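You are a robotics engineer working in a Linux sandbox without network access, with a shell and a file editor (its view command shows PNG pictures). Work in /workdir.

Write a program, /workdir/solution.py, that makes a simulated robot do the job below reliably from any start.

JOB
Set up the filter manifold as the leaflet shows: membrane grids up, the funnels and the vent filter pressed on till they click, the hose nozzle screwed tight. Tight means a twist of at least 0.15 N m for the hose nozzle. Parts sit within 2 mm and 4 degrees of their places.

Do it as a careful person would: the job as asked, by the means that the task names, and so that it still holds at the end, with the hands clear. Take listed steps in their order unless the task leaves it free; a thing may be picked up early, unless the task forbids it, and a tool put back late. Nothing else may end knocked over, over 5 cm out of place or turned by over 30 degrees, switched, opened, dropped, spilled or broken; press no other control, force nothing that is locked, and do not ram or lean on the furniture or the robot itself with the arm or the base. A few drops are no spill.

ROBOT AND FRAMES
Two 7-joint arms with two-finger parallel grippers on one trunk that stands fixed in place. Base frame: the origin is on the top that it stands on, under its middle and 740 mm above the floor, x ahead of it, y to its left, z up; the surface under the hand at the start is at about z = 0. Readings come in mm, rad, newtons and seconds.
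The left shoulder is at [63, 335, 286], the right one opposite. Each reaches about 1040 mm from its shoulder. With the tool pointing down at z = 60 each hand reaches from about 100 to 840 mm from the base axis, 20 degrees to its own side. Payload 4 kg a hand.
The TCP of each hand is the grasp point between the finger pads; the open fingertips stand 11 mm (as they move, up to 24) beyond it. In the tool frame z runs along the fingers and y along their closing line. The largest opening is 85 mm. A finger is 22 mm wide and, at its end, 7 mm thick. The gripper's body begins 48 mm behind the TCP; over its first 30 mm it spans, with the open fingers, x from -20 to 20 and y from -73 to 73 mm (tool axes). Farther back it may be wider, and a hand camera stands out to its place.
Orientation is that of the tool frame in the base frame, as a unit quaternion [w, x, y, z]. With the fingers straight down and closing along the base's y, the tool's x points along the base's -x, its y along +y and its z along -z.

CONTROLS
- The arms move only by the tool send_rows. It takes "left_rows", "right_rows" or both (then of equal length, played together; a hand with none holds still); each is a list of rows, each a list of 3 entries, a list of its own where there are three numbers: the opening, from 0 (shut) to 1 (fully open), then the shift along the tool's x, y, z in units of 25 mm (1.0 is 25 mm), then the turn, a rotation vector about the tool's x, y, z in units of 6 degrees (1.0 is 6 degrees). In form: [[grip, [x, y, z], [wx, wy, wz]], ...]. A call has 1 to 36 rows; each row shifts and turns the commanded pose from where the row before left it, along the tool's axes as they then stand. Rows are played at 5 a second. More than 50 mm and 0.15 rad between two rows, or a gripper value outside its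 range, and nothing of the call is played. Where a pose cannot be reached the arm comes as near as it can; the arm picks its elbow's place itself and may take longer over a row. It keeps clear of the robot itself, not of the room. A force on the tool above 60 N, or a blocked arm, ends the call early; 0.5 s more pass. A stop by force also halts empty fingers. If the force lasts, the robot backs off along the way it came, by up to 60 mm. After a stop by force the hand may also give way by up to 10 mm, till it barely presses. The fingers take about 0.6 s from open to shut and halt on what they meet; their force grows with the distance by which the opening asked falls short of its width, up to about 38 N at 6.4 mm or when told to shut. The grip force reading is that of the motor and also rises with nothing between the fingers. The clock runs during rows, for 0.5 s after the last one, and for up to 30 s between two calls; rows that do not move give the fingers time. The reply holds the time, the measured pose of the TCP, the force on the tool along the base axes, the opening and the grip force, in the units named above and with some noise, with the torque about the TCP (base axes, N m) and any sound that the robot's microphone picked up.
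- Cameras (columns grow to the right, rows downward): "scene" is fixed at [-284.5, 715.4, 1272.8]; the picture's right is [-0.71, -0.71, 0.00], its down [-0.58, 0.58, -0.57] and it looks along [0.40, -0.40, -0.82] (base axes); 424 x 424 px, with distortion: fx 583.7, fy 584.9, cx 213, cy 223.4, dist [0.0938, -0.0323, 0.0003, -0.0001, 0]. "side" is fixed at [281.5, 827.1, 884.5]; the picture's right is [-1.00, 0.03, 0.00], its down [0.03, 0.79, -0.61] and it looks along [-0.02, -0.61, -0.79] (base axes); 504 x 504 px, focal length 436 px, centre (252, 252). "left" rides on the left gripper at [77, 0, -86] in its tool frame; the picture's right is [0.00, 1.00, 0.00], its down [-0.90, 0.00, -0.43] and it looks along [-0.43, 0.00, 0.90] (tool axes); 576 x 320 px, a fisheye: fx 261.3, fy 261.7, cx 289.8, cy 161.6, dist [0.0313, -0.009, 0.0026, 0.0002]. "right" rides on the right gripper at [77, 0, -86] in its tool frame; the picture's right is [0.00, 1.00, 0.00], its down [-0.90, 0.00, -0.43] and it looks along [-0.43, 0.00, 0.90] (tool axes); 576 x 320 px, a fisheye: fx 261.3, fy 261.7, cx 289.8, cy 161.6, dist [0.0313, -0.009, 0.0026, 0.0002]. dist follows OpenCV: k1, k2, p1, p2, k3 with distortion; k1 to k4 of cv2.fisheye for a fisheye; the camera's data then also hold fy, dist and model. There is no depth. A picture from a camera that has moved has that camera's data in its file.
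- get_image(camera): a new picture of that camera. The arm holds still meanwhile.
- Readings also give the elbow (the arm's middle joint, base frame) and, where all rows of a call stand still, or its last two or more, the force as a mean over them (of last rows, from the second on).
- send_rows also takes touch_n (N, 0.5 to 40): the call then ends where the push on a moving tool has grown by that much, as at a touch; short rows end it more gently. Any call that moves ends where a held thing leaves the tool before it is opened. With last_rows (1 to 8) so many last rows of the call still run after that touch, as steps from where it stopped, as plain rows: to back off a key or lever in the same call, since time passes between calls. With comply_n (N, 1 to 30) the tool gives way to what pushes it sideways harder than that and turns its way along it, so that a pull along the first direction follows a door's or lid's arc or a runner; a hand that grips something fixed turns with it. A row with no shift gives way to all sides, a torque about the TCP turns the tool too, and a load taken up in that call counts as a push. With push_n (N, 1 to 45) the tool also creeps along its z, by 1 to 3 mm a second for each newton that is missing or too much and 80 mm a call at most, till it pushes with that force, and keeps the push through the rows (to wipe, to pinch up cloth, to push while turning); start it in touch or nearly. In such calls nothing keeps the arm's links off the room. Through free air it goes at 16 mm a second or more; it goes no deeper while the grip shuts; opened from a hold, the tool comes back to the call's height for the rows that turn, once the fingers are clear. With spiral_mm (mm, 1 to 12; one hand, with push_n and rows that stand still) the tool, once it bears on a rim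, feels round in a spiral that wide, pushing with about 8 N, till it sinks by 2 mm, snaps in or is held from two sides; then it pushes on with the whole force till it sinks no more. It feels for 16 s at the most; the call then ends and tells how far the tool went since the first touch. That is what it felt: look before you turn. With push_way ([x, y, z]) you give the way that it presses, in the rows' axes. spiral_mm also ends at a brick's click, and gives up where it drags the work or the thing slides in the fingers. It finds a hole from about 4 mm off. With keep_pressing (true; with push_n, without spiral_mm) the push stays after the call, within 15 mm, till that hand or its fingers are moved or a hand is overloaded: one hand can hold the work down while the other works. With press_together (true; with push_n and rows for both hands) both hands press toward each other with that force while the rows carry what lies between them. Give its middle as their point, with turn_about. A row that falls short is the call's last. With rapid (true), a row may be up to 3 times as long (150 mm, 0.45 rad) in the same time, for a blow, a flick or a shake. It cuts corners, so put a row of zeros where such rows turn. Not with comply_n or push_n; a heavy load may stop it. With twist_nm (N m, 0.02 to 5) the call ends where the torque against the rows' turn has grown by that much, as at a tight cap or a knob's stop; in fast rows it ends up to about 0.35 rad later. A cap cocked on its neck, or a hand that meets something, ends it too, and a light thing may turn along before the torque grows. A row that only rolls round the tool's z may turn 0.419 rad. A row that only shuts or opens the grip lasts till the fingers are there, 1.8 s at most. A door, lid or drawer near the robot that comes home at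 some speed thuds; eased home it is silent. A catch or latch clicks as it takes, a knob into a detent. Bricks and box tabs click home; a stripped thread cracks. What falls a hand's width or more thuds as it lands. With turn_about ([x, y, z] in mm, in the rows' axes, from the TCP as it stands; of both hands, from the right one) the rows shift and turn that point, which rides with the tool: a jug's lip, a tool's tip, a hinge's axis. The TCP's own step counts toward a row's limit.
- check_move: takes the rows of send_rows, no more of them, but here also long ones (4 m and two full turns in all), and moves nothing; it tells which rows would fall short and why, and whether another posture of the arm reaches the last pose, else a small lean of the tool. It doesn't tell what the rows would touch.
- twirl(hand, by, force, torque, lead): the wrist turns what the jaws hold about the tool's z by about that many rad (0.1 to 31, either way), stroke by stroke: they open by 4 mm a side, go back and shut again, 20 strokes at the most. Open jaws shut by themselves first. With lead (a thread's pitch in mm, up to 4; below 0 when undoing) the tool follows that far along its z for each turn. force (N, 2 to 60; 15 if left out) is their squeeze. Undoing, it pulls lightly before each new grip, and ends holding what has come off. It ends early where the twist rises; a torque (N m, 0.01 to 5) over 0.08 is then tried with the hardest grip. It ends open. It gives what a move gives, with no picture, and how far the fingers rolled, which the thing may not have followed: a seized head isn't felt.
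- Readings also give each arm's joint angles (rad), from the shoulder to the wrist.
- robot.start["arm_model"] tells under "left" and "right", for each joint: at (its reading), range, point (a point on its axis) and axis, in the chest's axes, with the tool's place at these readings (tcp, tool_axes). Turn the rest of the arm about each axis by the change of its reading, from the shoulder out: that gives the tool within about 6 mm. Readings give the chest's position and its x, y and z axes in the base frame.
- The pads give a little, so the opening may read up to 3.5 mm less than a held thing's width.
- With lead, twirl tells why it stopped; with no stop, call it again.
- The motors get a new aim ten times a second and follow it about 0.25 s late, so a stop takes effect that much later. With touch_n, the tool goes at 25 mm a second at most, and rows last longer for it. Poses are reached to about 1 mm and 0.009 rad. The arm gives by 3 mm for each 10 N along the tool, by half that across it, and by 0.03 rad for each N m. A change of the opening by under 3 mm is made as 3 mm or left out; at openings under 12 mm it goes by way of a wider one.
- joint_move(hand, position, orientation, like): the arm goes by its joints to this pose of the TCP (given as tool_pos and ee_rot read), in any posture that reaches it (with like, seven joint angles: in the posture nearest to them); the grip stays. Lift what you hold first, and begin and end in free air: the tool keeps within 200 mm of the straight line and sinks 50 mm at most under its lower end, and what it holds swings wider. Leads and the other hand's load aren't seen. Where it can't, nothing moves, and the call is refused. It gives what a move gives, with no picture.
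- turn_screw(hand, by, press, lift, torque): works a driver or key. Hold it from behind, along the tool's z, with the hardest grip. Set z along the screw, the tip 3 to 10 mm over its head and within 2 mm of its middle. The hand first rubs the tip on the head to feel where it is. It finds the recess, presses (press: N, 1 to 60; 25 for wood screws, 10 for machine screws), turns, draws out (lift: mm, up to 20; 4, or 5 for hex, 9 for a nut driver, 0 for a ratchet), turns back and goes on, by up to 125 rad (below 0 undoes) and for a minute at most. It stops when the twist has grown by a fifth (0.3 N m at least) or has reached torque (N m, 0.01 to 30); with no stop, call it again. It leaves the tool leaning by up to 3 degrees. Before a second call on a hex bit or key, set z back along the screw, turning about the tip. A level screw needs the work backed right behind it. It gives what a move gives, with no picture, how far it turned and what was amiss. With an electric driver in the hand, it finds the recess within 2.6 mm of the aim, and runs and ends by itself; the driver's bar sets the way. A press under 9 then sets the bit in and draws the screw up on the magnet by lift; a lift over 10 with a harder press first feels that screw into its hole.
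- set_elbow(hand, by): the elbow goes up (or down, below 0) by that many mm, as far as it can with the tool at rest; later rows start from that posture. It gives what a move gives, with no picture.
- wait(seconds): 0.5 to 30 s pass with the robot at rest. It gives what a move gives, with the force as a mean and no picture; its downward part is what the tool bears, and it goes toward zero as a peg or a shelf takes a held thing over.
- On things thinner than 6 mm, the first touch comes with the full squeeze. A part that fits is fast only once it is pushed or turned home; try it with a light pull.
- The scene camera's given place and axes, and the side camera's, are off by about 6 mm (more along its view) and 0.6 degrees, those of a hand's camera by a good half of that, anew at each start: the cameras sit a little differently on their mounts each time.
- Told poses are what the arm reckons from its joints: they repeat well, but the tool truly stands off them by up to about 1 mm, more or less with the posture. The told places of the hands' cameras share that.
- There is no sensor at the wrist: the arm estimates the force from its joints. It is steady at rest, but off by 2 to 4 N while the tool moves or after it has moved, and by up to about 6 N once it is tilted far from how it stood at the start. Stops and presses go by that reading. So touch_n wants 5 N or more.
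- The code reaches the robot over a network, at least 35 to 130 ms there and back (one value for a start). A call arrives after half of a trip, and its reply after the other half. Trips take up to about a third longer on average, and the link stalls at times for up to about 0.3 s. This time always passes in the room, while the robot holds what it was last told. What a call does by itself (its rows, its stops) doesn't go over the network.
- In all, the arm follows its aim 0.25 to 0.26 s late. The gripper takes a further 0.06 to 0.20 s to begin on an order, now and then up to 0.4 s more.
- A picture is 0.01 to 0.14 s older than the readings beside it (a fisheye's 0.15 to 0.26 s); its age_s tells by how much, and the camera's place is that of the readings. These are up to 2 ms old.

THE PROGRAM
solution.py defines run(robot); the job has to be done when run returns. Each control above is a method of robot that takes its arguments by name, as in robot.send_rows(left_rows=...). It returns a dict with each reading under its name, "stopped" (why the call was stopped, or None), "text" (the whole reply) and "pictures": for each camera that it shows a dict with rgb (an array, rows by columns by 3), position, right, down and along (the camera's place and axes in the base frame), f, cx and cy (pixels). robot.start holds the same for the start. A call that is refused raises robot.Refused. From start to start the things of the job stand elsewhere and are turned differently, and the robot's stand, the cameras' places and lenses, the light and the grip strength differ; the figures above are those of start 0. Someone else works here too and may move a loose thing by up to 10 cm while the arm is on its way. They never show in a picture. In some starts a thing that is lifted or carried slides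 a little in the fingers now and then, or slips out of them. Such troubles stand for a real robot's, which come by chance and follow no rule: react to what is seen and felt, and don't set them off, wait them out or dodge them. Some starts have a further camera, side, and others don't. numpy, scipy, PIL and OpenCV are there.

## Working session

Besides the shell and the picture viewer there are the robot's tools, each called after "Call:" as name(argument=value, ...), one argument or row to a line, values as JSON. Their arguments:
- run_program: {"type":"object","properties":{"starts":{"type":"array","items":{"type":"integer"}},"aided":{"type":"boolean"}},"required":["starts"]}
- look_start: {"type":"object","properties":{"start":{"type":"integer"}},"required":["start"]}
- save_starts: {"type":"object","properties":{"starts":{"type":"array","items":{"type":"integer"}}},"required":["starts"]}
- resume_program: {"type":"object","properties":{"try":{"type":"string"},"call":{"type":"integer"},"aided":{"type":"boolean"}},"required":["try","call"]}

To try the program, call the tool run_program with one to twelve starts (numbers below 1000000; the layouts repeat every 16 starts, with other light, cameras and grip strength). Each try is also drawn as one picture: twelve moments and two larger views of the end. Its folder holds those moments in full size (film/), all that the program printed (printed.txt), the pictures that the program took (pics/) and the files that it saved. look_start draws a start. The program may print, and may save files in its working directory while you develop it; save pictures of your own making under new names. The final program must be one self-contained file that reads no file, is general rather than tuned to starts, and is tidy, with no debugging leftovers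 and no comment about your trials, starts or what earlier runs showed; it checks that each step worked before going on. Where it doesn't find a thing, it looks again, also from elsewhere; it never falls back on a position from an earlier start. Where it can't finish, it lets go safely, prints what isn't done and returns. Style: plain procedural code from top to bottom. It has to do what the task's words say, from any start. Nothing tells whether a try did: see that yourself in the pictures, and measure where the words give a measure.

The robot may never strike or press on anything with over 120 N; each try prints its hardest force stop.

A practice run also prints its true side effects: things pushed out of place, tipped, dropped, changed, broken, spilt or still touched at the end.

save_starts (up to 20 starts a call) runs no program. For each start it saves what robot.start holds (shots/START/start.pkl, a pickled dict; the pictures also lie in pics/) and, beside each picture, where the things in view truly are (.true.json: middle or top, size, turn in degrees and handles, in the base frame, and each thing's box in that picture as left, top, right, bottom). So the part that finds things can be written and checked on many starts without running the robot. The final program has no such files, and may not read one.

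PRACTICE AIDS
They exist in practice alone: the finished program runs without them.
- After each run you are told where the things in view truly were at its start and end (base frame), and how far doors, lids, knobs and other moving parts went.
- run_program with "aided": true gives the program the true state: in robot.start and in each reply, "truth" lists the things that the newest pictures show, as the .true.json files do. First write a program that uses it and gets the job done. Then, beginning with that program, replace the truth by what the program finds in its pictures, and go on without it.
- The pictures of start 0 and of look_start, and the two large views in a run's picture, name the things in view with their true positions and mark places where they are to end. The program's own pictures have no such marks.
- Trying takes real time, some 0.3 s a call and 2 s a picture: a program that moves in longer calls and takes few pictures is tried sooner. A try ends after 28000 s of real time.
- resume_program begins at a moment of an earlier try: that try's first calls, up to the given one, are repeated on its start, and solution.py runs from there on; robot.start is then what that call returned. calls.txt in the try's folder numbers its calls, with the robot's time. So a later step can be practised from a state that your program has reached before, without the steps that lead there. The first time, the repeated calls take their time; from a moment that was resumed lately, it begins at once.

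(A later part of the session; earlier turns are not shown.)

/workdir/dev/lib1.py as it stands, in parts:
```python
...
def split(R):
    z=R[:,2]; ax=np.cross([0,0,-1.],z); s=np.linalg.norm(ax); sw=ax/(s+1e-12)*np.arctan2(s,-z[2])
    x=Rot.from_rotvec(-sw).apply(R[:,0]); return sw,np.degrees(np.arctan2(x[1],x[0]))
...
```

Call:
run_program(
  starts=[100,101,102,103,104,105,106,107,108,109,110,111],
)

```text
start 100: the program ran to its end; ended at 1083 s after 599 calls; force stops 0; side effects: none; picture: runs/054_start100/film.png
truly, at the start (base frame, mm): steel manifold middle [205.0, 11.0, 51.0], turned -102.0 degrees; rubber bung middle [157.0, 303.0, 15.0], turned -86.0 degrees; rubber bung middle [261.0, 332.0, 15.0], turned -102.0 degrees; rubber bung middle [258.0, 428.0, 15.0], turned -92.0 degrees; filter base middle [355.0, 398.0, 28.0], turned -97.0 degrees; filter base middle [347.0, 334.0, 28.0], turned -97.0 degrees; filter base middle [340.0, 269.0, 28.0], turned -97.0 degrees; membrane disc middle [349.0, -281.0, 25.0], turned -98.0 degrees; membrane disc middle [340.0, -346.0, 25.0], turned -98.0 degrees; membrane disc middle [331.0, -410.0, 25.0], turned -98.0 degrees; filter funnel middle [162.0, -280.0, 34.0], turned -87.0 degrees; filter funnel middle [256.0, -342.0, 34.0], turned -89.0 degrees; filter funnel middle [236.0, -419.0, 34.0], turned -88.0 degrees; vent filter middle [258.0, 506.0, 28.0], turned -63.0 degrees; hose nozzle middle [346.0, -180.0, 21.0], turned -77.0 degrees; leaflet middle [530.0, -27.0, 133.0], turned -101.0 degrees
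truly, at the end (base frame, mm): steel manifold middle [205.0, 11.0, 51.0], turned -102.0 degrees; rubber bung middle [225.0, 109.0, 101.0], turned -86.0 degrees; rubber bung middle [205.0, 10.0, 101.0], turned -105.0 degrees; rubber bung middle [185.0, -86.0, 101.0], turned -93.0 degrees; filter base middle [185.0, -87.0, 111.0], turned 39.0 degrees; filter base middle [225.0, 108.0, 111.0], turned 141.0 degrees; filter base middle [205.0, 11.0, 111.0], turned 68.0 degrees; membrane disc middle [185.0, -86.0, 134.0], turned -158.0 degrees; membrane disc middle [226.0, 108.0, 134.0], turned -101.0 degrees; membrane disc middle [205.0, 10.0, 134.0], turned -144.0 degrees; filter funnel middle [225.0, 108.0, 161.0], turned -102.0 degrees; filter funnel middle [205.0, 11.0, 161.0], turned -74.0 degrees; filter funnel middle [185.0, -87.0, 161.0], turned -29.0 degrees; vent filter middle [239.0, 173.0, 86.0], turned 178.0 degrees; hose nozzle middle [172.0, -151.0, 89.0], turned -143.0 degrees; vent block middle [258.0, 506.0, 9.0], turned -63.0 degrees

start 101: the program ran to its end; ended at 1121 s after 592 calls; force stops 0; side effects: none; picture: runs/054_start101/film.png
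truly, at the start (base frame, mm): steel manifold middle [198.0, 162.0, 51.0], turned -94.0 degrees; rubber bung middle [181.0, 414.0, 15.0], turned -101.0 degrees; rubber bung middle [77.0, 493.0, 15.0], turned -75.0 degrees; rubber bung middle [178.0, 528.0, 15.0], turned -54.0 degrees; filter base middle [346.0, 591.0, 28.0], turned -118.0 degrees; filter base middle [316.0, 534.0, 28.0], turned -118.0 degrees; filter base middle [285.0, 476.0, 28.0], turned -118.0 degrees; membrane disc middle [304.0, -122.0, 25.0], turned -86.0 degrees; membrane disc middle [309.0, -187.0, 25.0], turned -86.0 degrees; membrane disc middle [314.0, -252.0, 25.0], turned -86.0 degrees; filter funnel middle [85.0, -105.0, 34.0], turned -71.0 degrees; filter funnel middle [216.0, -172.0, 34.0], turned -106.0 degrees; filter funnel middle [71.0, -222.0, 34.0], turned -70.0 degrees; vent filter middle [102.0, 583.0, 28.0], turned -98.0 degrees; hose nozzle middle [307.0, -38.0, 21.0], turned -60.0 degrees; leaflet middle [508.0, 148.0, 133.0], turned -91.0 degrees
truly, at the end (base frame, mm): steel manifold middle [198.0, 162.0, 51.0], turned -94.0 degrees; rubber bung middle [205.0, 263.0, 101.0], turned 157.0 degrees; rubber bung middle [198.0, 163.0, 101.0], turned -143.0 degrees; rubber bung middle [192.0, 63.0, 101.0], turned -110.0 degrees; filter base middle [192.0, 63.0, 111.0], turned 61.0 degrees; filter base middle [198.0, 163.0, 111.0], turned 151.0 degrees; filter base middle [205.0, 263.0, 111.0], turned -148.0 degrees; membrane disc middle [192.0, 62.0, 134.0], turned -161.0 degrees; membrane disc middle [199.0, 163.0, 134.0], turned 20.0 degrees; membrane disc middle [204.0, 263.0, 134.0], turned -87.0 degrees; filter funnel middle [192.0, 63.0, 161.0], turned 18.0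 degrees; filter funnel middle [205.0, 263.0, 161.0], turned 76.0 degrees; filter funnel middle [198.0, 163.0, 161.0], turned -75.0 degrees; vent filter middle [209.0, 327.0, 86.0], turned -56.0 degrees; hose nozzle middle [188.0, -3.0, 89.0], turned 0.0 degrees; vent block middle [102.0, 583.0, 9.0], turned -98.0 degrees

start 102: the program ran to its end; ended at 970 s after 557 calls; force stops 0; side effects: none; picture: runs/054_start102/film.png
truly, at the start (base frame, mm): steel manifold middle [207.0, 102.0, 51.0], turned -98.0 degrees; rubber bung middle [214.0, 360.0, 15.0], turned -86.0 degrees; rubber bung middle [152.0, 396.0, 15.0], turned -93.0 degrees; rubber bung middle [216.0, 540.0, 15.0], turned -93.0 degrees; filter base middle [341.0, 529.0, 28.0], turned -73.0 degrees; filter base middle [360.0, 467.0, 28.0], turned -73.0 degrees; filter base middle [380.0, 405.0, 28.0], turned -73.0 degrees; membrane disc middle [329.0, -202.0, 25.0], turned -97.0 degrees; membrane disc middle [321.0, -267.0, 25.0], turned -97.0 degrees; membrane disc middle [313.0, -331.0, 25.0], turned -97.0 degrees; filter funnel middle [221.0, -157.0, 34.0], turned -93.0 degrees; filter funnel middle [121.0, -194.0, 34.0], turned -60.0 degrees; filter funnel middle [199.0, -329.0, 34.0], turned -65.0 degrees; vent filter middle [156.0, 560.0, 28.0], turned -93.0 degrees; hose nozzle middle [346.0, -135.0, 21.0], turned -94.0 degrees; leaflet middle [540.0, -1.0, 133.0], turned -90.0 degrees
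truly, at the end (base frame, mm): steel manifold middle [207.0, 102.0, 51.0], turned -98.0 degrees; rubber bung middle [208.0, 102.0, 101.0], turned -110.0 degrees; rubber bung middle [221.0, 201.0, 101.0], turned -80.0 degrees; rubber bung middle [194.0, 3.0, 101.0], turned -105.0 degrees; filter base middle [221.0, 201.0, 111.0], turned -118.0 degrees; filter base middle [208.0, 103.0, 111.0], turned -148.0 degrees; filter base middle [194.0, 3.0, 111.0], turned 61.0 degrees; membrane disc middle [194.0, 3.0, 134.0], turned -157.0 degrees; membrane disc middle [208.0, 103.0, 134.0], turned -144.0 degrees; membrane disc middle [221.0, 201.0, 134.0], turned -113.0 degrees; filter funnel middle [194.0, 3.0, 161.0], turned -94.0 degrees; filter funnel middle [208.0, 103.0, 161.0], turned 150.0 degrees; filter funnel middle [221.0, 201.0, 161.0], turned -79.0 degrees; vent filter middle [230.0, 265.0, 86.0], turned -154.0 degrees; hose nozzle middle [185.0, -62.0, 89.0], turned -59.0 degrees; vent block middle [156.0, 560.0, 9.0], turned -93.0 degrees

start 103: the program ran to its end; ended at 1004 s after 547 calls; force stops 0; side effects: none; picture: runs/054_start103/film.png
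truly, at the start (base frame, mm): steel manifold middle [217.0, 214.0, 51.0], turned -96.0 degrees; rubber bung middle [291.0, 514.0, 15.0], turned -85.0 degrees; rubber bung middle [112.0, 461.0, 15.0], turned -88.0 degrees; rubber bung middle [335.0, 604.0, 15.0], turned -73.0 degrees; filter base middle [358.0, 504.0, 28.0], turned -90.0 degrees; filter base middle [358.0, 439.0, 28.0], turned -90.0 degrees; filter base middle [359.0, 374.0, 28.0], turned -90.0 degrees; membrane disc middle [337.0, -90.0, 25.0], turned -87.0 degrees; membrane disc middle [341.0, -155.0, 25.0], turned -87.0 degrees; membrane disc middle [345.0, -220.0, 25.0], turned -87.0 degrees; filter funnel middle [127.0, -82.0, 34.0], turned -56.0 degrees; filter funnel middle [227.0, -158.0, 34.0], turned -85.0 degrees; filter funnel middle [127.0, -189.0, 34.0], turned -111.0 degrees; vent filter middle [253.0, 690.0, 28.0], turned -96.0 degrees; hose nozzle middle [330.0, -20.0, 21.0], turned -91.0 degrees; drying block middle [358.0, 439.0, 13.0], turned -90.0 degrees
truly, at the end (base frame, mm): steel manifold middle [218.0, 214.0, 51.0], turned -96.0 degrees; rubber bung middle [207.0, 115.0, 101.0], turned -85.0 degrees; rubber bung middle [227.0, 313.0, 101.0], turned 155.0 degrees; rubber bung middle [217.0, 214.0, 101.0], turned -152.0 degrees; filter base middle [227.0, 313.0, 111.0], turned -165.0 degrees; filter base middle [217.0, 215.0, 111.0], turned 166.0 degrees; filter base middle [207.0, 114.0, 111.0], turned 60.0 degrees; membrane disc middle [227.0, 312.0, 134.0], turned -117.0 degrees; membrane disc middle [217.0, 215.0, 134.0], turned -102.0 degrees; membrane disc middle [207.0, 114.0, 134.0], turned -162.0 degrees; filter funnel middle [227.0, 313.0, 161.0], turned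 -13.0 degrees; filter funnel middle [207.0, 114.0, 161.0], turned -84.0 degrees; filter funnel middle [217.0, 215.0, 161.0], turned -64.0 degrees; vent filter middle [235.0, 378.0, 86.0], turned -52.0 degrees; hose nozzle middle [201.0, 50.0, 89.0], turned -46.0 degrees; vent block middle [253.0, 691.0, 9.0], turned -96.0 degrees

start 104: the program ran to its end; ended at 1192 s after 660 calls; force stops 0; side effects: none; picture: runs/054_start104/film.png
truly, at the start (base frame, mm): steel manifold middle [236.0, 109.0, 51.0], turned -87.0 degrees; rubber bung middle [296.0, 379.0, 15.0], turned -75.0 degrees; rubber bung middle [174.0, 358.0, 15.0], turned -91.0 degrees; rubber bung middle [361.0, 479.0, 15.0], turned -73.0 degrees; filter base middle [361.0, 379.0, 28.0], turned -90.0 degrees; filter base middle [361.0, 314.0, 28.0], turned -90.0 degrees; filter base middle [361.0, 249.0, 28.0], turned -90.0 degrees; membrane disc middle [423.0, -143.0, 25.0], turned -70.0 degrees; membrane disc middle [445.0, -204.0, 25.0], turned -70.0 degrees; membrane disc middle [467.0, -266.0, 25.0], turned -70.0 degrees; filter funnel middle [227.0, -154.0, 34.0], turned -84.0 degrees; filter funnel middle [275.0, -248.0, 34.0], turned -60.0 degrees; filter funnel middle [191.0, -335.0, 34.0], turned -100.0 degrees; vent filter middle [247.0, 576.0, 28.0], turned -92.0 degrees; hose nozzle middle [363.0, -69.0, 21.0], turned -64.0 degrees; leaflet middle [541.0, 182.0, 133.0], turned -95.0 degrees
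truly, at the end (base frame, mm): steel manifold middle [236.0, 109.0, 51.0], turned -88.0 degrees; rubber bung middle [236.0, 109.0, 101.0], turned -71.0 degrees; rubber bung middle [232.0, 209.0, 101.0], turned 97.0 degrees; rubber bung middle [240.0, 9.0, 101.0], turned -105.0 degrees; filter base middle [240.0, 9.0, 111.0], turned 58.0 degrees; filter base middle [233.0, 209.0, 111.0], turned -135.0 degrees; filter base middle [236.0, 109.0, 111.0], turned 25.0 degrees; membrane disc middle [237.0, 109.0, 134.0], turned -77.0 degrees; membrane disc middle [240.0, 9.0, 134.0], turned -161.0 degrees; membrane disc middle [233.0, 209.0, 134.0], turned 80.0 degrees; filter funnel middle [240.0, 9.0, 161.0], turned 42.0 degrees; filter funnel middle [236.0, 109.0, 161.0], turned 75.0 degrees; filter funnel middle [233.0, 209.0, 161.0], turned -101.0 degrees; vent filter middle [229.0, 274.0, 86.0], turned -164.0 degrees; hose nozzle middle [243.0, -56.0, 89.0], turned -135.0 degrees; vent block middle [247.0, 577.0, 9.0], turned -92.0 degrees

start 105: the program ran to its end; ended at 982 s after 587 calls; force stops 0; side effects: none; picture: runs/054_start105/film.png
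truly, at the start (base frame, mm): steel manifold middle [192.0, -135.0, 51.0], turned -96.0 degrees; rubber bung middle [83.0, 41.0, 15.0], turned -101.0 degrees; rubber bung middle [74.0, 180.0, 15.0], turned -126.0 degrees; rubber bung middle [174.0, 163.0, 15.0], turned -74.0 degrees; filter base middle [315.0, 282.0, 28.0], turned -101.0 degrees; filter base middle [302.0, 218.0, 28.0], turned -101.0 degrees; filter base middle [290.0, 154.0, 28.0], turned -101.0 degrees; membrane disc middle [288.0, -445.0, 25.0], turned -99.0 degrees; membrane disc middle [277.0, -509.0, 25.0], turned -99.0 degrees; membrane disc middle [267.0, -573.0, 25.0], turned -99.0 degrees; filter funnel middle [74.0, -424.0, 34.0], turned -85.0 degrees; filter funnel middle [160.0, -476.0, 34.0], turned -96.0 degrees; filter funnel middle [130.0, -624.0, 34.0], turned -107.0 degrees; vent filter middle [202.0, 325.0, 28.0], turned -67.0 degrees; hose nozzle middle [306.0, -310.0, 21.0], turned -75.0 degrees; leaflet middle [482.0, -253.0, 133.0], turned -98.0 degrees
truly, at the end (base frame, mm): steel manifold middle [192.0, -135.0, 51.0], turned -96.0 degrees; rubber bung middle [202.0, -37.0, 101.0], turned -98.0 degrees; rubber bung middle [191.0, -136.0, 101.0], turned 54.0 degrees; rubber bung middle [182.0, -235.0, 101.0], turned -15.0 degrees; filter base middle [202.0, -37.0, 111.0], turned -86.0 degrees; filter base middle [191.0, -136.0, 111.0], turned -161.0 degrees; filter base middle [181.0, -235.0, 111.0], turned 4.0 degrees; membrane disc middle [182.0, -235.0, 134.0], turned 34.0 degrees; membrane disc middle [202.0, -37.0, 134.0], turned -101.0 degrees; membrane disc middle [191.0, -135.0, 134.0], turned 5.0 degrees; filter funnel middle [202.0, -37.0, 161.0], turned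 124.0 degrees; filter funnel middle [191.0, -136.0, 161.0], turned -7.0 degrees; filter funnel middle [181.0, -235.0, 161.0], turned -77.0 degrees; vent filter middle [208.0, 29.0, 86.0], turned -82.0 degrees; hose nozzle middle [176.0, -300.0, 89.0], turned -164.0 degrees; membrane rest middle [277.0, -509.0, 11.0], turned -99.0 degrees

start 106: the program ran to its end; ended at 1044 s after 597 calls; force stops 0; side effects: none; picture: runs/054_start106/film.png
truly, at the start (base frame, mm): steel manifold middle [217.0, 5.0, 51.0], turned -88.0 degrees; rubber bung middle [233.0, 267.0, 15.0], turned -67.0 degrees; rubber bung middle [195.0, 333.0, 15.0], turned -106.0 degrees; rubber bung middle [230.0, 392.0, 15.0], turned -90.0 degrees; filter base middle [325.0, 450.0, 28.0], turned -64.0 degrees; filter base middle [353.0, 391.0, 28.0], turned -64.0 degrees; filter base middle [381.0, 333.0, 28.0], turned -64.0 degrees; membrane disc middle [355.0, -292.0, 25.0], turned -76.0 degrees; membrane disc middle [371.0, -355.0, 25.0], turned -76.0 degrees; membrane disc middle [387.0, -418.0, 25.0], turned -76.0 degrees; filter funnel middle [348.0, -166.0, 34.0], turned -93.0 degrees; filter funnel middle [205.0, -258.0, 34.0], turned -99.0 degrees; filter funnel middle [179.0, -358.0, 34.0], turned -120.0 degrees; vent filter middle [217.0, 455.0, 28.0], turned -79.0 degrees; hose nozzle middle [396.0, -93.0, 21.0], turned -95.0 degrees; leaflet middle [555.0, -37.0, 133.0], turned -83.0 degrees
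truly, at the end (base frame, mm): steel manifold middle [217.0, 5.0, 51.0], turned -88.0 degrees; rubber bung middle [221.0, -95.0, 101.0], turned -144.0 degrees; rubber bung middle [213.0, 104.0, 101.0], turned -158.0 degrees; rubber bung middle [216.0, 5.0, 101.0], turned -127.0 degrees; filter base middle [213.0, 104.0, 111.0], turned 168.0 degrees; filter base middle [215.0, 5.0, 111.0], turned -140.0 degrees; filter base middle [221.0, -95.0, 111.0], turned -124.0 degrees; membrane disc middle [212.0, 104.0, 134.0], turned -58.0 degrees; membrane disc middle [221.0, -94.0, 134.0], turned -149.0 degrees; membrane disc middle [215.0, 4.0, 134.0], turned -77.0 degrees; filter funnel middle [221.0, -95.0, 161.0], turned -93.0 degrees; filter funnel middle [215.0, 5.0, 161.0], turned -143.0 degrees; filter funnel middle [213.0, 104.0, 161.0], turned 45.0 degrees; vent filter middle [210.0, 169.0, 86.0], turned 131.0 degrees; hose nozzle middle [223.0, -160.0, 89.0], turned -35.0 degrees; vent block middle [216.0, 456.0, 9.0], turned -79.0 degrees

start 107: the program ran to its end; ended at 991 s after 577 calls; force stops 0; side effects: none; picture: runs/054_start107/film.png
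truly, at the start (base frame, mm): steel manifold middle [230.0, -2.0, 51.0], turned -92.0 degrees; rubber bung middle [124.0, 228.0, 15.0], turned -96.0 degrees; rubber bung middle [173.0, 290.0, 15.0], turned -94.0 degrees; rubber bung middle [193.0, 370.0, 15.0], turned -85.0 degrees; filter base middle [327.0, 385.0, 28.0], turned -98.0 degrees; filter base middle [319.0, 320.0, 28.0], turned -98.0 degrees; filter base middle [310.0, 256.0, 28.0], turned -98.0 degrees; membrane disc middle [355.0, -285.0, 25.0], turned -89.0 degrees; membrane disc middle [356.0, -350.0, 25.0], turned -89.0 degrees; membrane disc middle [357.0, -415.0, 25.0], turned -89.0 degrees; filter funnel middle [265.0, -264.0, 34.0], turned -92.0 degrees; filter funnel middle [170.0, -293.0, 34.0], turned -75.0 degrees; filter funnel middle [224.0, -465.0, 34.0], turned -61.0 degrees; vent filter middle [125.0, 453.0, 28.0], turned -93.0 degrees; hose nozzle middle [359.0, -91.0, 21.0], turned -98.0 degrees; leaflet middle [555.0, -97.0, 133.0], turned -75.0 degrees
truly, at the end (base frame, mm): steel manifold middle [230.0, -2.0, 51.0], turned -92.0 degrees; rubber bung middle [227.0, -102.0, 101.0], turned -76.0 degrees; rubber bung middle [230.0, -2.0, 101.0], turned -67.0 degrees; rubber bung middle [233.0, 99.0, 101.0], turned -164.0 degrees; filter base middle [227.0, -103.0, 111.0], turned 67.0 degrees; filter base middle [233.0, 99.0, 111.0], turned -98.0 degrees; filter base middle [230.0, -1.0, 111.0], turned -7.0 degrees; membrane disc middle [233.0, 99.0, 134.0], turned -89.0 degrees; membrane disc middle [230.0, -1.0, 134.0], turned -165.0 degrees; membrane disc middle [227.0, -103.0, 134.0], turned -148.0 degrees; filter funnel middle [227.0, -103.0, 161.0], turned 13.0 degrees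; filter funnel middle [233.0, 99.0, 161.0], turned -75.0 degrees; filter funnel middle [230.0, -1.0, 161.0], turned 29.0 degrees; vent filter middle [235.0, 163.0, 86.0], turned 102.0 degrees; hose nozzle middle [225.0, -167.0, 89.0], turned -159.0 degrees; vent block middle [125.0, 453.0, 9.0], turned -93.0 degrees

start 108: the program ran to its end; ended at 983 s after 550 calls; force stops 0; side effects: none; picture: runs/054_start108/film.png
truly, at the start (base frame, mm): steel manifold middle [231.0, -199.0, 51.0], turned -87.0 degrees; rubber bung middle [358.0, -37.0, 15.0], turned -63.0 degrees; rubber bung middle [227.0, 109.0, 15.0], turned -73.0 degrees; rubber bung middle [127.0, 139.0, 15.0], turned -91.0 degrees; filter base middle [319.0, 236.0, 28.0], turned -54.0 degrees; filter base middle [357.0, 184.0, 28.0], turned -54.0 degrees; filter base middle [396.0, 132.0, 28.0], turned -54.0 degrees; membrane disc middle [381.0, -482.0, 25.0], turned -53.0 degrees; membrane disc middle [420.0, -534.0, 25.0], turned -53.0 degrees; membrane disc middle [459.0, -585.0, 25.0], turned -53.0 degrees; filter funnel middle [260.0, -467.0, 34.0], turned -104.0 degrees; filter funnel middle [137.0, -504.0, 34.0], turned -65.0 degrees; filter funnel middle [150.0, -644.0, 34.0], turned -102.0 degrees; vent filter middle [220.0, 297.0, 28.0], turned -108.0 degrees; hose nozzle middle [324.0, -320.0, 21.0], turned -81.0 degrees; leaflet middle [574.0, -158.0, 133.0], turned -74.0 degrees
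truly, at the end (base frame, mm): steel manifold middle [231.0, -199.0, 51.0], turned -87.0 degrees; rubber bung middle [231.0, -200.0, 101.0], turned 144.0 degrees; rubber bung middle [236.0, -300.0, 101.0], turned -59.0 degrees; rubber bung middle [226.0, -100.0, 101.0], turned -48.0 degrees; filter base middle [226.0, -100.0, 111.0], turned -114.0 degrees; filter base middle [231.0, -200.0, 111.0], turned -54.0 degrees; filter base middle [237.0, -300.0, 111.0], turned -99.0 degrees; membrane disc middle [237.0, -300.0, 134.0], turned 37.0 degrees; membrane disc middle [231.0, -200.0, 134.0], turned 127.0 degrees; membrane disc middle [226.0, -100.0, 134.0], turned -54.0 degrees; filter funnel middle [231.0, -200.0, 161.0], turned -29.0 degrees; filter funnel middle [226.0, -100.0, 161.0], turned 24.0 degrees; filter funnel middle [237.0, -300.0, 161.0], turned -11.0 degrees; vent filter middle [222.0, -35.0, 86.0], turned -108.0 degrees; hose nozzle middle [239.0, -364.0, 89.0], turned -95.0 degrees; membrane rest middle [420.0, -534.0, 11.0], turned -53.0 degrees

start 109: the program ran to its end; ended at 992 s after 551 calls; force stops 0; side effects: none; picture: runs/054_start109/film.png
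truly, at the start (base frame, mm): steel manifold middle [259.0, 212.0, 51.0], turned -95.0 degrees; rubber bung middle [258.0, 469.0, 15.0], turned -117.0 degrees; rubber bung middle [123.0, 439.0, 15.0], turned -104.0 degrees; rubber bung middle [185.0, 603.0, 15.0], turned -96.0 degrees; filter base middle [328.0, 649.0, 28.0], turned -72.0 degrees; filter base middle [348.0, 588.0, 28.0], turned -72.0 degrees; filter base middle [368.0, 526.0, 28.0], turned -72.0 degrees; membrane disc middle [388.0, -59.0, 25.0], turned -100.0 degrees; membrane disc middle [376.0, -123.0, 25.0], turned -100.0 degrees; membrane disc middle [365.0, -187.0, 25.0], turned -100.0 degrees; filter funnel middle [109.0, -8.0, 34.0], turned -81.0 degrees; filter funnel middle [160.0, -112.0, 34.0], turned -88.0 degrees; filter funnel middle [296.0, -272.0, 34.0], turned -71.0 degrees; vent filter middle [97.0, 669.0, 28.0], turned -107.0 degrees; hose nozzle middle [408.0, 138.0, 21.0], turned -82.0 degrees; leaflet middle [568.0, 139.0, 133.0], turned -87.0 degrees
truly, at the end (base frame, mm): steel manifold middle [259.0, 211.0, 51.0], turned -95.0 degrees; rubber bung middle [258.0, 211.0, 101.0], turned -164.0 degrees; rubber bung middle [267.0, 310.0, 101.0], turned 124.0 degrees; rubber bung middle [250.0, 111.0, 101.0], turned -94.0 degrees; filter base middle [267.0, 310.0, 111.0], turned -72.0 degrees; filter base middle [258.0, 210.0, 111.0], turned 92.0 degrees; filter base middle [251.0, 111.0, 111.0], turned 78.0 degrees; membrane disc middle [258.0, 210.0, 134.0], turned 154.0 degrees; membrane disc middle [251.0, 111.0, 134.0], turned -161.0 degrees; membrane disc middle [268.0, 310.0, 134.0], turned -176.0 degrees; filter funnel middle [258.0, 210.0, 161.0], turned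 -36.0 degrees; filter funnel middle [251.0, 111.0, 161.0], turned -88.0 degrees; filter funnel middle [267.0, 310.0, 161.0], turned 64.0 degrees; vent filter middle [272.0, 376.0, 86.0], turned -78.0 degrees; hose nozzle middle [246.0, 47.0, 89.0], turned -157.0 degrees; vent block middle [97.0, 669.0, 9.0], turned -107.0 degrees

start 110: the program ran to its end; ended at 956 s after 556 calls; force stops 0; side effects: none; picture: runs/054_start110/film.png
truly, at the start (base frame, mm): steel manifold middle [252.0, 98.0, 51.0], turned -87.0 degrees; rubber bung middle [364.0, 285.0, 15.0], turned -128.0 degrees; rubber bung middle [202.0, 401.0, 15.0], turned -98.0 degrees; rubber bung middle [259.0, 532.0, 15.0], turned -94.0 degrees; filter base middle [388.0, 544.0, 28.0], turned -109.0 degrees; filter base middle [367.0, 482.0, 28.0], turned -109.0 degrees; filter base middle [347.0, 421.0, 28.0], turned -109.0 degrees; membrane disc middle [364.0, -188.0, 25.0], turned -97.0 degrees; membrane disc middle [357.0, -252.0, 25.0], turned -97.0 degrees; membrane disc middle [349.0, -317.0, 25.0], turned -97.0 degrees; filter funnel middle [106.0, -28.0, 34.0], turned -122.0 degrees; filter funnel middle [117.0, -197.0, 34.0], turned -126.0 degrees; filter funnel middle [175.0, -310.0, 34.0], turned -54.0 degrees; vent filter middle [155.0, 479.0, 28.0], turned -58.0 degrees; hose nozzle middle [362.0, -79.0, 21.0], turned -97.0 degrees; leaflet middle [570.0, 37.0, 133.0], turned -106.0 degrees
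truly, at the end (base frame, mm): steel manifold middle [251.0, 97.0, 51.0], turned -87.0 degrees; rubber bung middle [257.0, -3.0, 101.0], turned -125.0 degrees; rubber bung middle [245.0, 197.0, 101.0], turned 110.0 degrees; rubber bung middle [252.0, 98.0, 101.0], turned -94.0 degrees; filter base middle [252.0, 98.0, 111.0], turned -168.0 degrees; filter base middle [245.0, 198.0, 111.0], turned -77.0 degrees; filter base middle [257.0, -3.0, 111.0], turned 57.0 degrees; membrane disc middle [252.0, 98.0, 134.0], turned -126.0 degrees; membrane disc middle [257.0, -3.0, 134.0], turned -156.0 degrees; membrane disc middle [245.0, 198.0, 134.0], turned -97.0 degrees; filter funnel middle [252.0, 98.0, 161.0], turned 133.0 degrees; filter funnel middle [257.0, -3.0, 161.0], turned -140.0 degrees; filter funnel middle [245.0, 198.0, 161.0], turned -54.0 degrees; vent filter middle [242.0, 262.0, 86.0], turned -179.0 degrees; hose nozzle middle [261.0, -67.0, 89.0], turned 22.0 degrees; vent block middle [155.0, 479.0, 9.0], turned -58.0 degrees

start 111: the program ran to its end; ended at 1097 s after 630 calls; force stops 0; side effects: none; picture: runs/054_start111/film.png
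truly, at the start (base frame, mm): steel manifold middle [207.0, 110.0, 51.0], turned -84.0 degrees; rubber bung middle [260.0, 361.0, 15.0], turned -78.0 degrees; rubber bung middle [284.0, 458.0, 15.0], turned -67.0 degrees; rubber bung middle [282.0, 538.0, 15.0], turned -53.0 degrees; filter base middle [373.0, 476.0, 28.0], turned -92.0 degrees; filter base middle [370.0, 411.0, 28.0], turned -92.0 degrees; filter base middle [367.0, 346.0, 28.0], turned -92.0 degrees; membrane disc middle [464.0, -184.0, 25.0], turned -125.0 degrees; membrane disc middle [427.0, -237.0, 25.0], turned -125.0 degrees; membrane disc middle [390.0, -290.0, 25.0], turned -125.0 degrees; filter funnel middle [271.0, -160.0, 34.0], turned -87.0 degrees; filter funnel middle [160.0, -204.0, 34.0], turned -56.0 degrees; filter funnel middle [205.0, -335.0, 34.0], turned -65.0 degrees; vent filter middle [130.0, 499.0, 28.0], turned -79.0 degrees; hose nozzle middle [397.0, -31.0, 21.0], turned -85.0 degrees; leaflet middle [552.0, 169.0, 133.0], turned -85.0 degrees
truly, at the end (base frame, mm): steel manifold middle [206.0, 110.0, 51.0], turned -84.0 degrees; rubber bung middle [196.0, 210.0, 101.0], turned -155.0 degrees; rubber bung middle [207.0, 110.0, 101.0], turned -99.0 degrees; rubber bung middle [216.0, 10.0, 101.0], turned -84.0 degrees; filter base middle [197.0, 210.0, 111.0], turned -137.0 degrees; filter base middle [216.0, 10.0, 111.0], turned 57.0 degrees; filter base middle [207.0, 111.0, 111.0], turned 133.0 degrees; membrane disc middle [198.0, 210.0, 134.0], turned -125.0 degrees; membrane disc middle [216.0, 10.0, 134.0], turned -154.0 degrees; membrane disc middle [207.0, 110.0, 134.0], turned -124.0 degrees; filter funnel middle [216.0, 10.0, 161.0], turned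 -87.0 degrees; filter funnel middle [207.0, 111.0, 161.0], turned 169.0 degrees; filter funnel middle [197.0, 210.0, 161.0], turned -94.0 degrees; vent filter middle [189.0, 274.0, 86.0], turned 117.0 degrees; hose nozzle middle [224.0, -54.0, 89.0], turned 35.0 degrees; vent block middle [130.0, 499.0, 9.0], turned -79.0 degrees
```

```bash
cd /workdir; for d in runs/054_*; do echo "$d: $(wc -c < $d/printed.txt) bytes printed"; done; ls runs/054_start104 runs/054_start104/film; cat runs/054_start104/printed.txt | head; cat dev/t71.py; head -c 1500 runs/054_start104/calls.txt
```

```text
runs/054_start100: 0 bytes printed
runs/054_start101: 0 bytes printed
runs/054_start102: 0 bytes printed
runs/054_start103: 0 bytes printed
runs/054_start104: 0 bytes printed
runs/054_start105: 0 bytes printed
runs/054_start106: 0 bytes printed
runs/054_start107: 0 bytes printed
runs/054_start108: 0 bytes printed
runs/054_start109: 0 bytes printed
runs/054_start110: 0 bytes printed
runs/054_start111: 0 bytes printed
runs/054_start104:
calls.txt
film
film.png
pics
printed.txt
solution.py

runs/054_start104/film:
00_0s.png
01_39s.png
02_89s.png
03_140s.png
04_205s.png
05_308s.png
06_382s.png
07_527s.png
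08_724s.png
09_901s.png
10_1052s.png
11_1192s.png
from vt import *
for path in sorted(glob.glob('/workdir/runs/04[789]*/said.txt')+glob.glob('/workdir/runs/05[012]*/said.txt')):
    run=path.split('/')[3]; L=getlog(run); set_mount(run)
    T=[l[2]['truth'] for l in L if isinstance(l[2],dict) and l[2].get('truth')]
    tm=[t for TT in T for t in TT if 'manifold' in t['name']][-1]
    out=[]
    for port in (-100,0,100):
        b=np.array([*tm['centre'][:2],0])+port*heading(tm['yaw']+180); last={}
        for TT in T:
            for t in TT:
                k=NAME.get(t['name'])
                if k and np.linalg.norm((t['centre']-b)[:2])<6 and abs(t['centre'][2]-{'bung':101,'filter base':111,'membrane':134,'funnel':161}.get(k,0))<4: last[k]=t
        out.append(' '.join('%s%.1f/%d'%(k[0]+k[-1],np.linalg.norm((t['centre']-b)[:2]),t['tilt']) for k,t in last.items()))
    print(run,' | '.join(out))
1 7.8 s send_rows
2 8.8 s send_rows
3 14.6 s send_rows
4 15.5 s send_rows
5 15.6 s get_image
6 18.2 s send_rows
7 19.9 s send_rows
8 20.0 s get_image
9 22.6 s send_rows
10 24.3 s send_rows
11 24.4 s get_image
12 27.2 s send_rows
13 28.2 s send_rows
14 32.4 s send_rows
15 34.1 s send_rows
16 34.2 s get_image
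17 36.1 s send_rows
18 37.0 s send_rows
19 37.1 s get_image
20 39.1 s send_rows
21 40.1 s send_rows
22 40.2 s get_image
23 46.3 s send_rows
24 48.6 s set_elbow
25 51.0 s send_rows
26 51.0 s get_image
27 54.4 s send_rows
28 55.4 s send_rows
29 55.5 s get_image
30 58.9 s send_rows
31 59.9 s send_rows
32 60.0 s get_image
33 63.4 s send_rows
34 64.4 s send_rows
35 64.5 s get_image
36 66.7 s send_rows
37 69.2 s set_elbow
38 71.6 s send_rows
39 79.4 s send_rows
40 80.3 s send_rows
41 81.3 s send_rows
42 89.1 s send_rows
43 90.1 s send_rows
44 91.7 s send_rows
45 91.8 s get_image
46 95.2 s send_rows
47 96.2 s send_rows
48 96.3 s get_image
49 99.7 s send_rows
50 100.7 s send_rows
51 100.8 s get_image
52 104.2 s send_rows
53 106.3 s set_elbow
54 107.3 s send_rows
55 107.4 s get_image
56 124.7 s send_rows
57 127.9 s set_elbow
58 129.0 s send_rows
59 132.6 s send_rows
60 134.5 s set_elbow
61 136.7 s send_rows
62 136.8 s get_image
63 139.8 s send_rows
64 140.8 s send_rows
65 141.8 s send_rows
66 142.8 s send_rows
67 143.7 s send_rows
68 145.1 s send_rows
69 148.1 s send_rows
70 149.8 s send_rows
71 151.6 s send_rows
72 153.7 s set_elbow
73 156.1 s send_rows
74 157.7 s set_elbow
75 159
```

View /workdir/runs/054_start104/film.png

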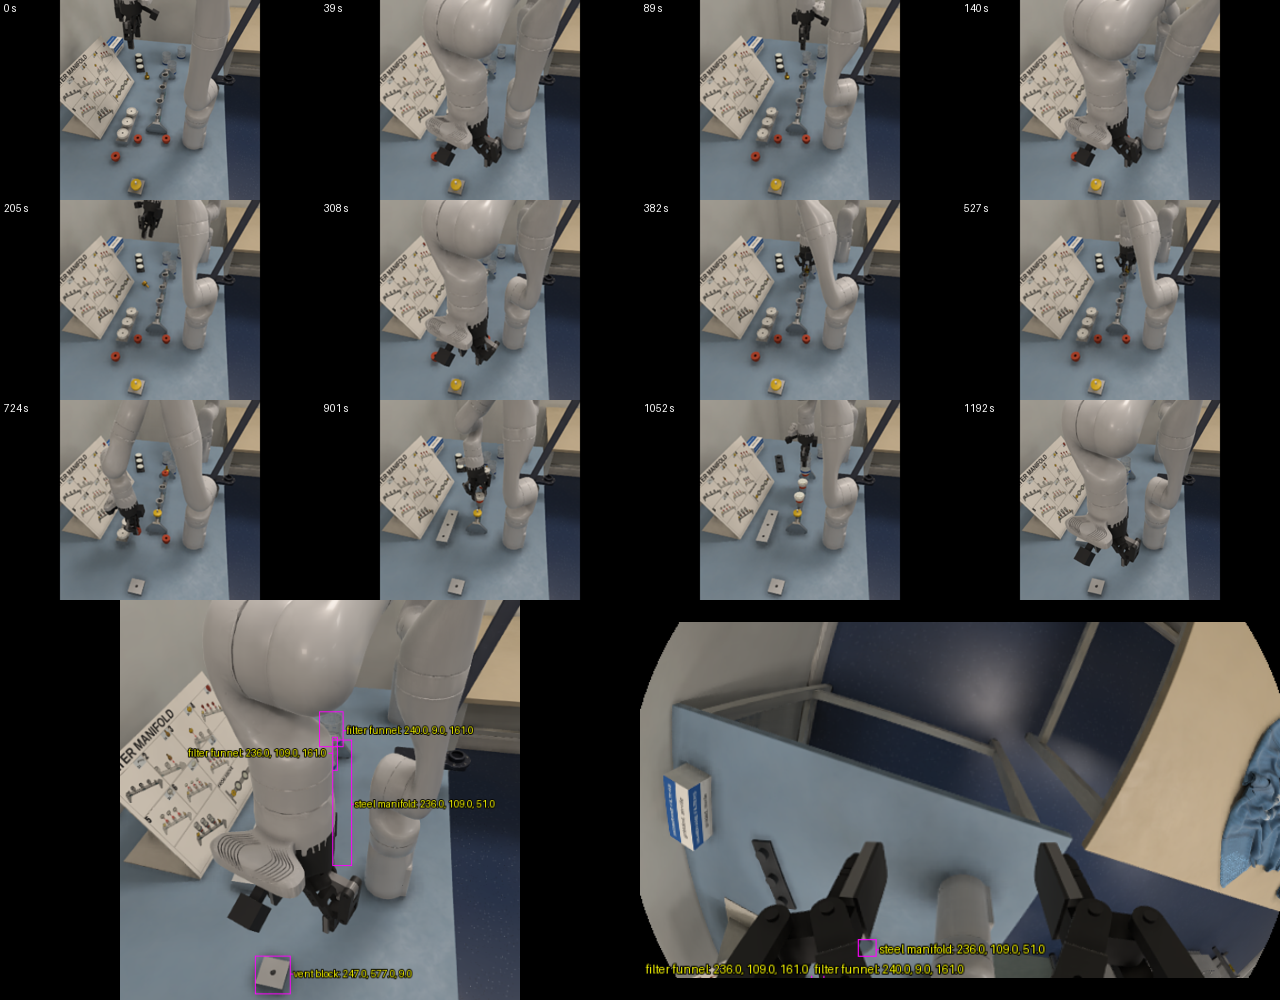

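```bash
cd /workdir && for d in runs/054_*; do echo "$d: $(ls $d/pics/*.png | wc -l) pics, $(grep -c joint_move $d/calls.txt) joint moves"; done; ls runs/054_start104/pics | head -20; cat runs/054_start104/pics/$(ls runs/054_start104/pics | grep json | tail -1)
```

```text
runs/054_start100: 61 pics, 0 joint moves
runs/054_start101: 65 pics, 4 joint moves
runs/054_start102: 55 pics, 0 joint moves
runs/054_start103: 61 pics, 0 joint moves
runs/054_start104: 66 pics, 4 joint moves
runs/054_start105: 55 pics, 0 joint moves
runs/054_start106: 57 pics, 0 joint moves
runs/054_start107: 55 pics, 0 joint moves
runs/054_start108: 55 pics, 0 joint moves
runs/054_start109: 55 pics, 0 joint moves
runs/054_start110: 55 pics, 0 joint moves
runs/054_start111: 55 pics, 0 joint moves
000_left.json
000_left.png
000_right.json
000_right.png
000_scene.json
000_scene.png
000_side.json
000_side.png
007_left.json
007_left.png
011_left.json
011_left.png
014_left.json
014_left.png
021_right.json
021_right.png
024_right.json
024_right.png
028_right.json
028_right.png
{"position": [226.3, 203.4, 356.6], "right": [-0.8644, 0.5028, -0.0048], "down": [0.5025, 0.8642, 0.0258], "along": [0.0172, 0.0199, -0.9996], "f": 261.3, "cx": 289.8, "cy": 161.6, "fy": 261.7, "dist": [0.0313, -0.009, 0.0026, 0.0002], "model": "fisheye", "age_s": 0.239}
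```

```bash
cd /workdir && cat > /tmp/mont.py <<'EOF'
import sys,glob,cv2,numpy as np
run=sys.argv[1]; a,b=int(sys.argv[2]),int(sys.argv[3])
fs=[f for f in sorted(glob.glob(f'/workdir/runs/{run}/pics/*.png')) if '/000_' not in f]
import re
fs.sort(key=lambda f:int(re.findall(r'(\d+)_',f.split('/')[-1])[0]))
fs=fs[a:b]; ims=[]
for f in fs:
    im=cv2.resize(cv2.imread(f)[:,90:490],None,fx=.62,fy=.62,interpolation=cv2.INTER_AREA)
    cv2.putText(im,f.split('/')[-1][:-4],(3,14),0,.45,(0,255,255),1); ims.append(im)
while len(ims)%6: ims.append(0*ims[0])
cv2.imwrite(sys.argv[4],np.vstack([np.hstack(ims[i:i+6]) for i in range(0,len(ims),6)]))
EOF
python3 /tmp/mont.py 054_start104 14 44 /tmp/m104.png; python3 /tmp/mont.py 054_start101 14 61 /tmp/m101.png
```

```text
(no output)
```

View /tmp/m104.png

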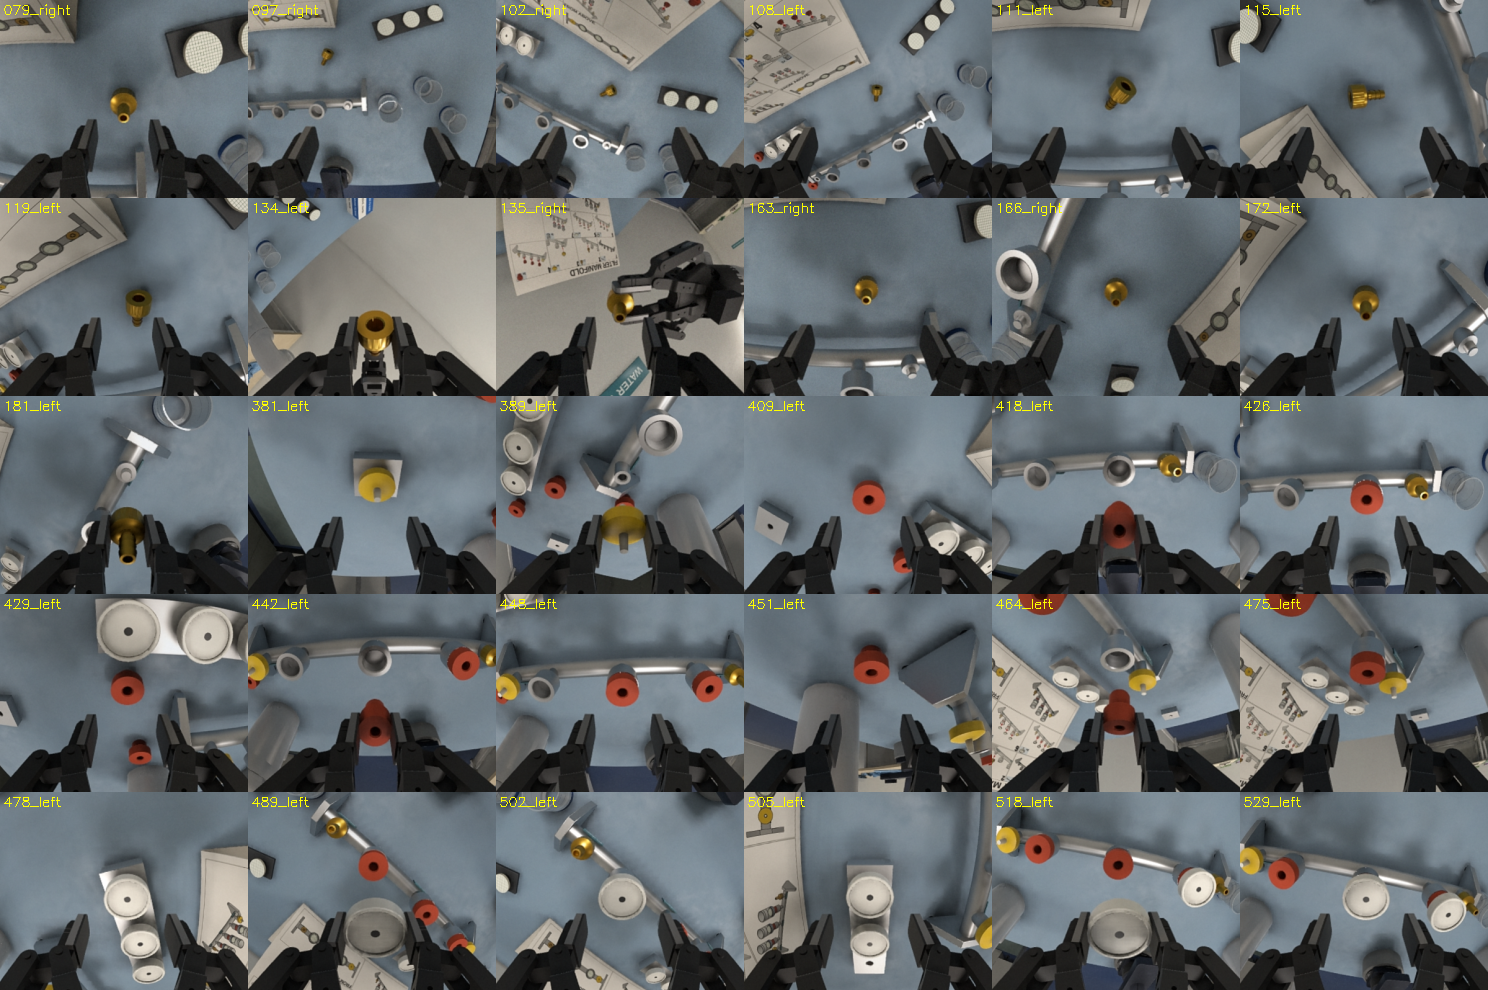

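View /tmp/m101.png

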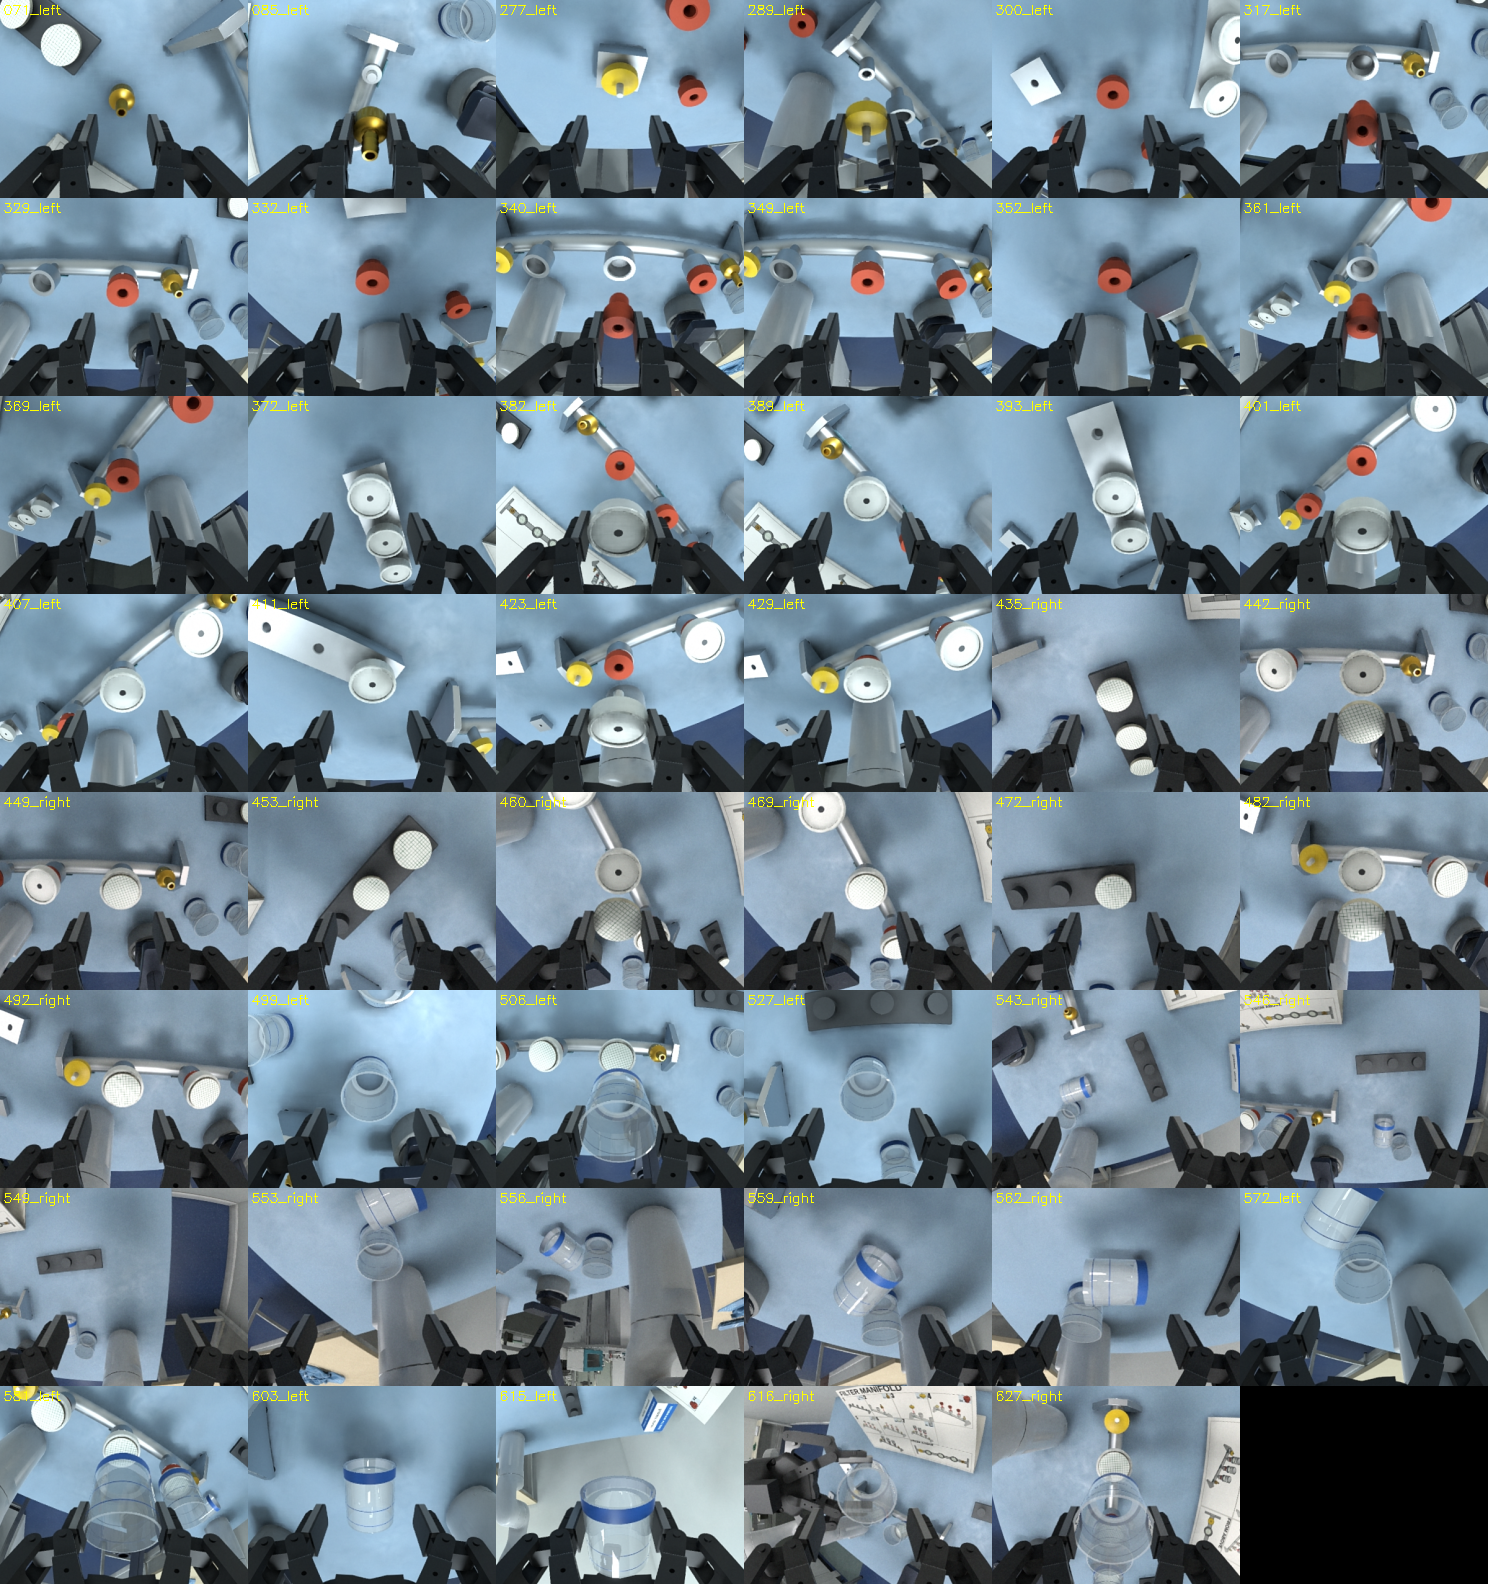

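```bash
cd /workdir && python3 /tmp/mont.py 054_start100 14 62 /tmp/m100.png; python3 /tmp/mont.py 054_start103 14 62 /tmp/m103.png; python3 /tmp/mont.py 054_start106 14 62 /tmp/m106.png
```

```text
(no output)
```

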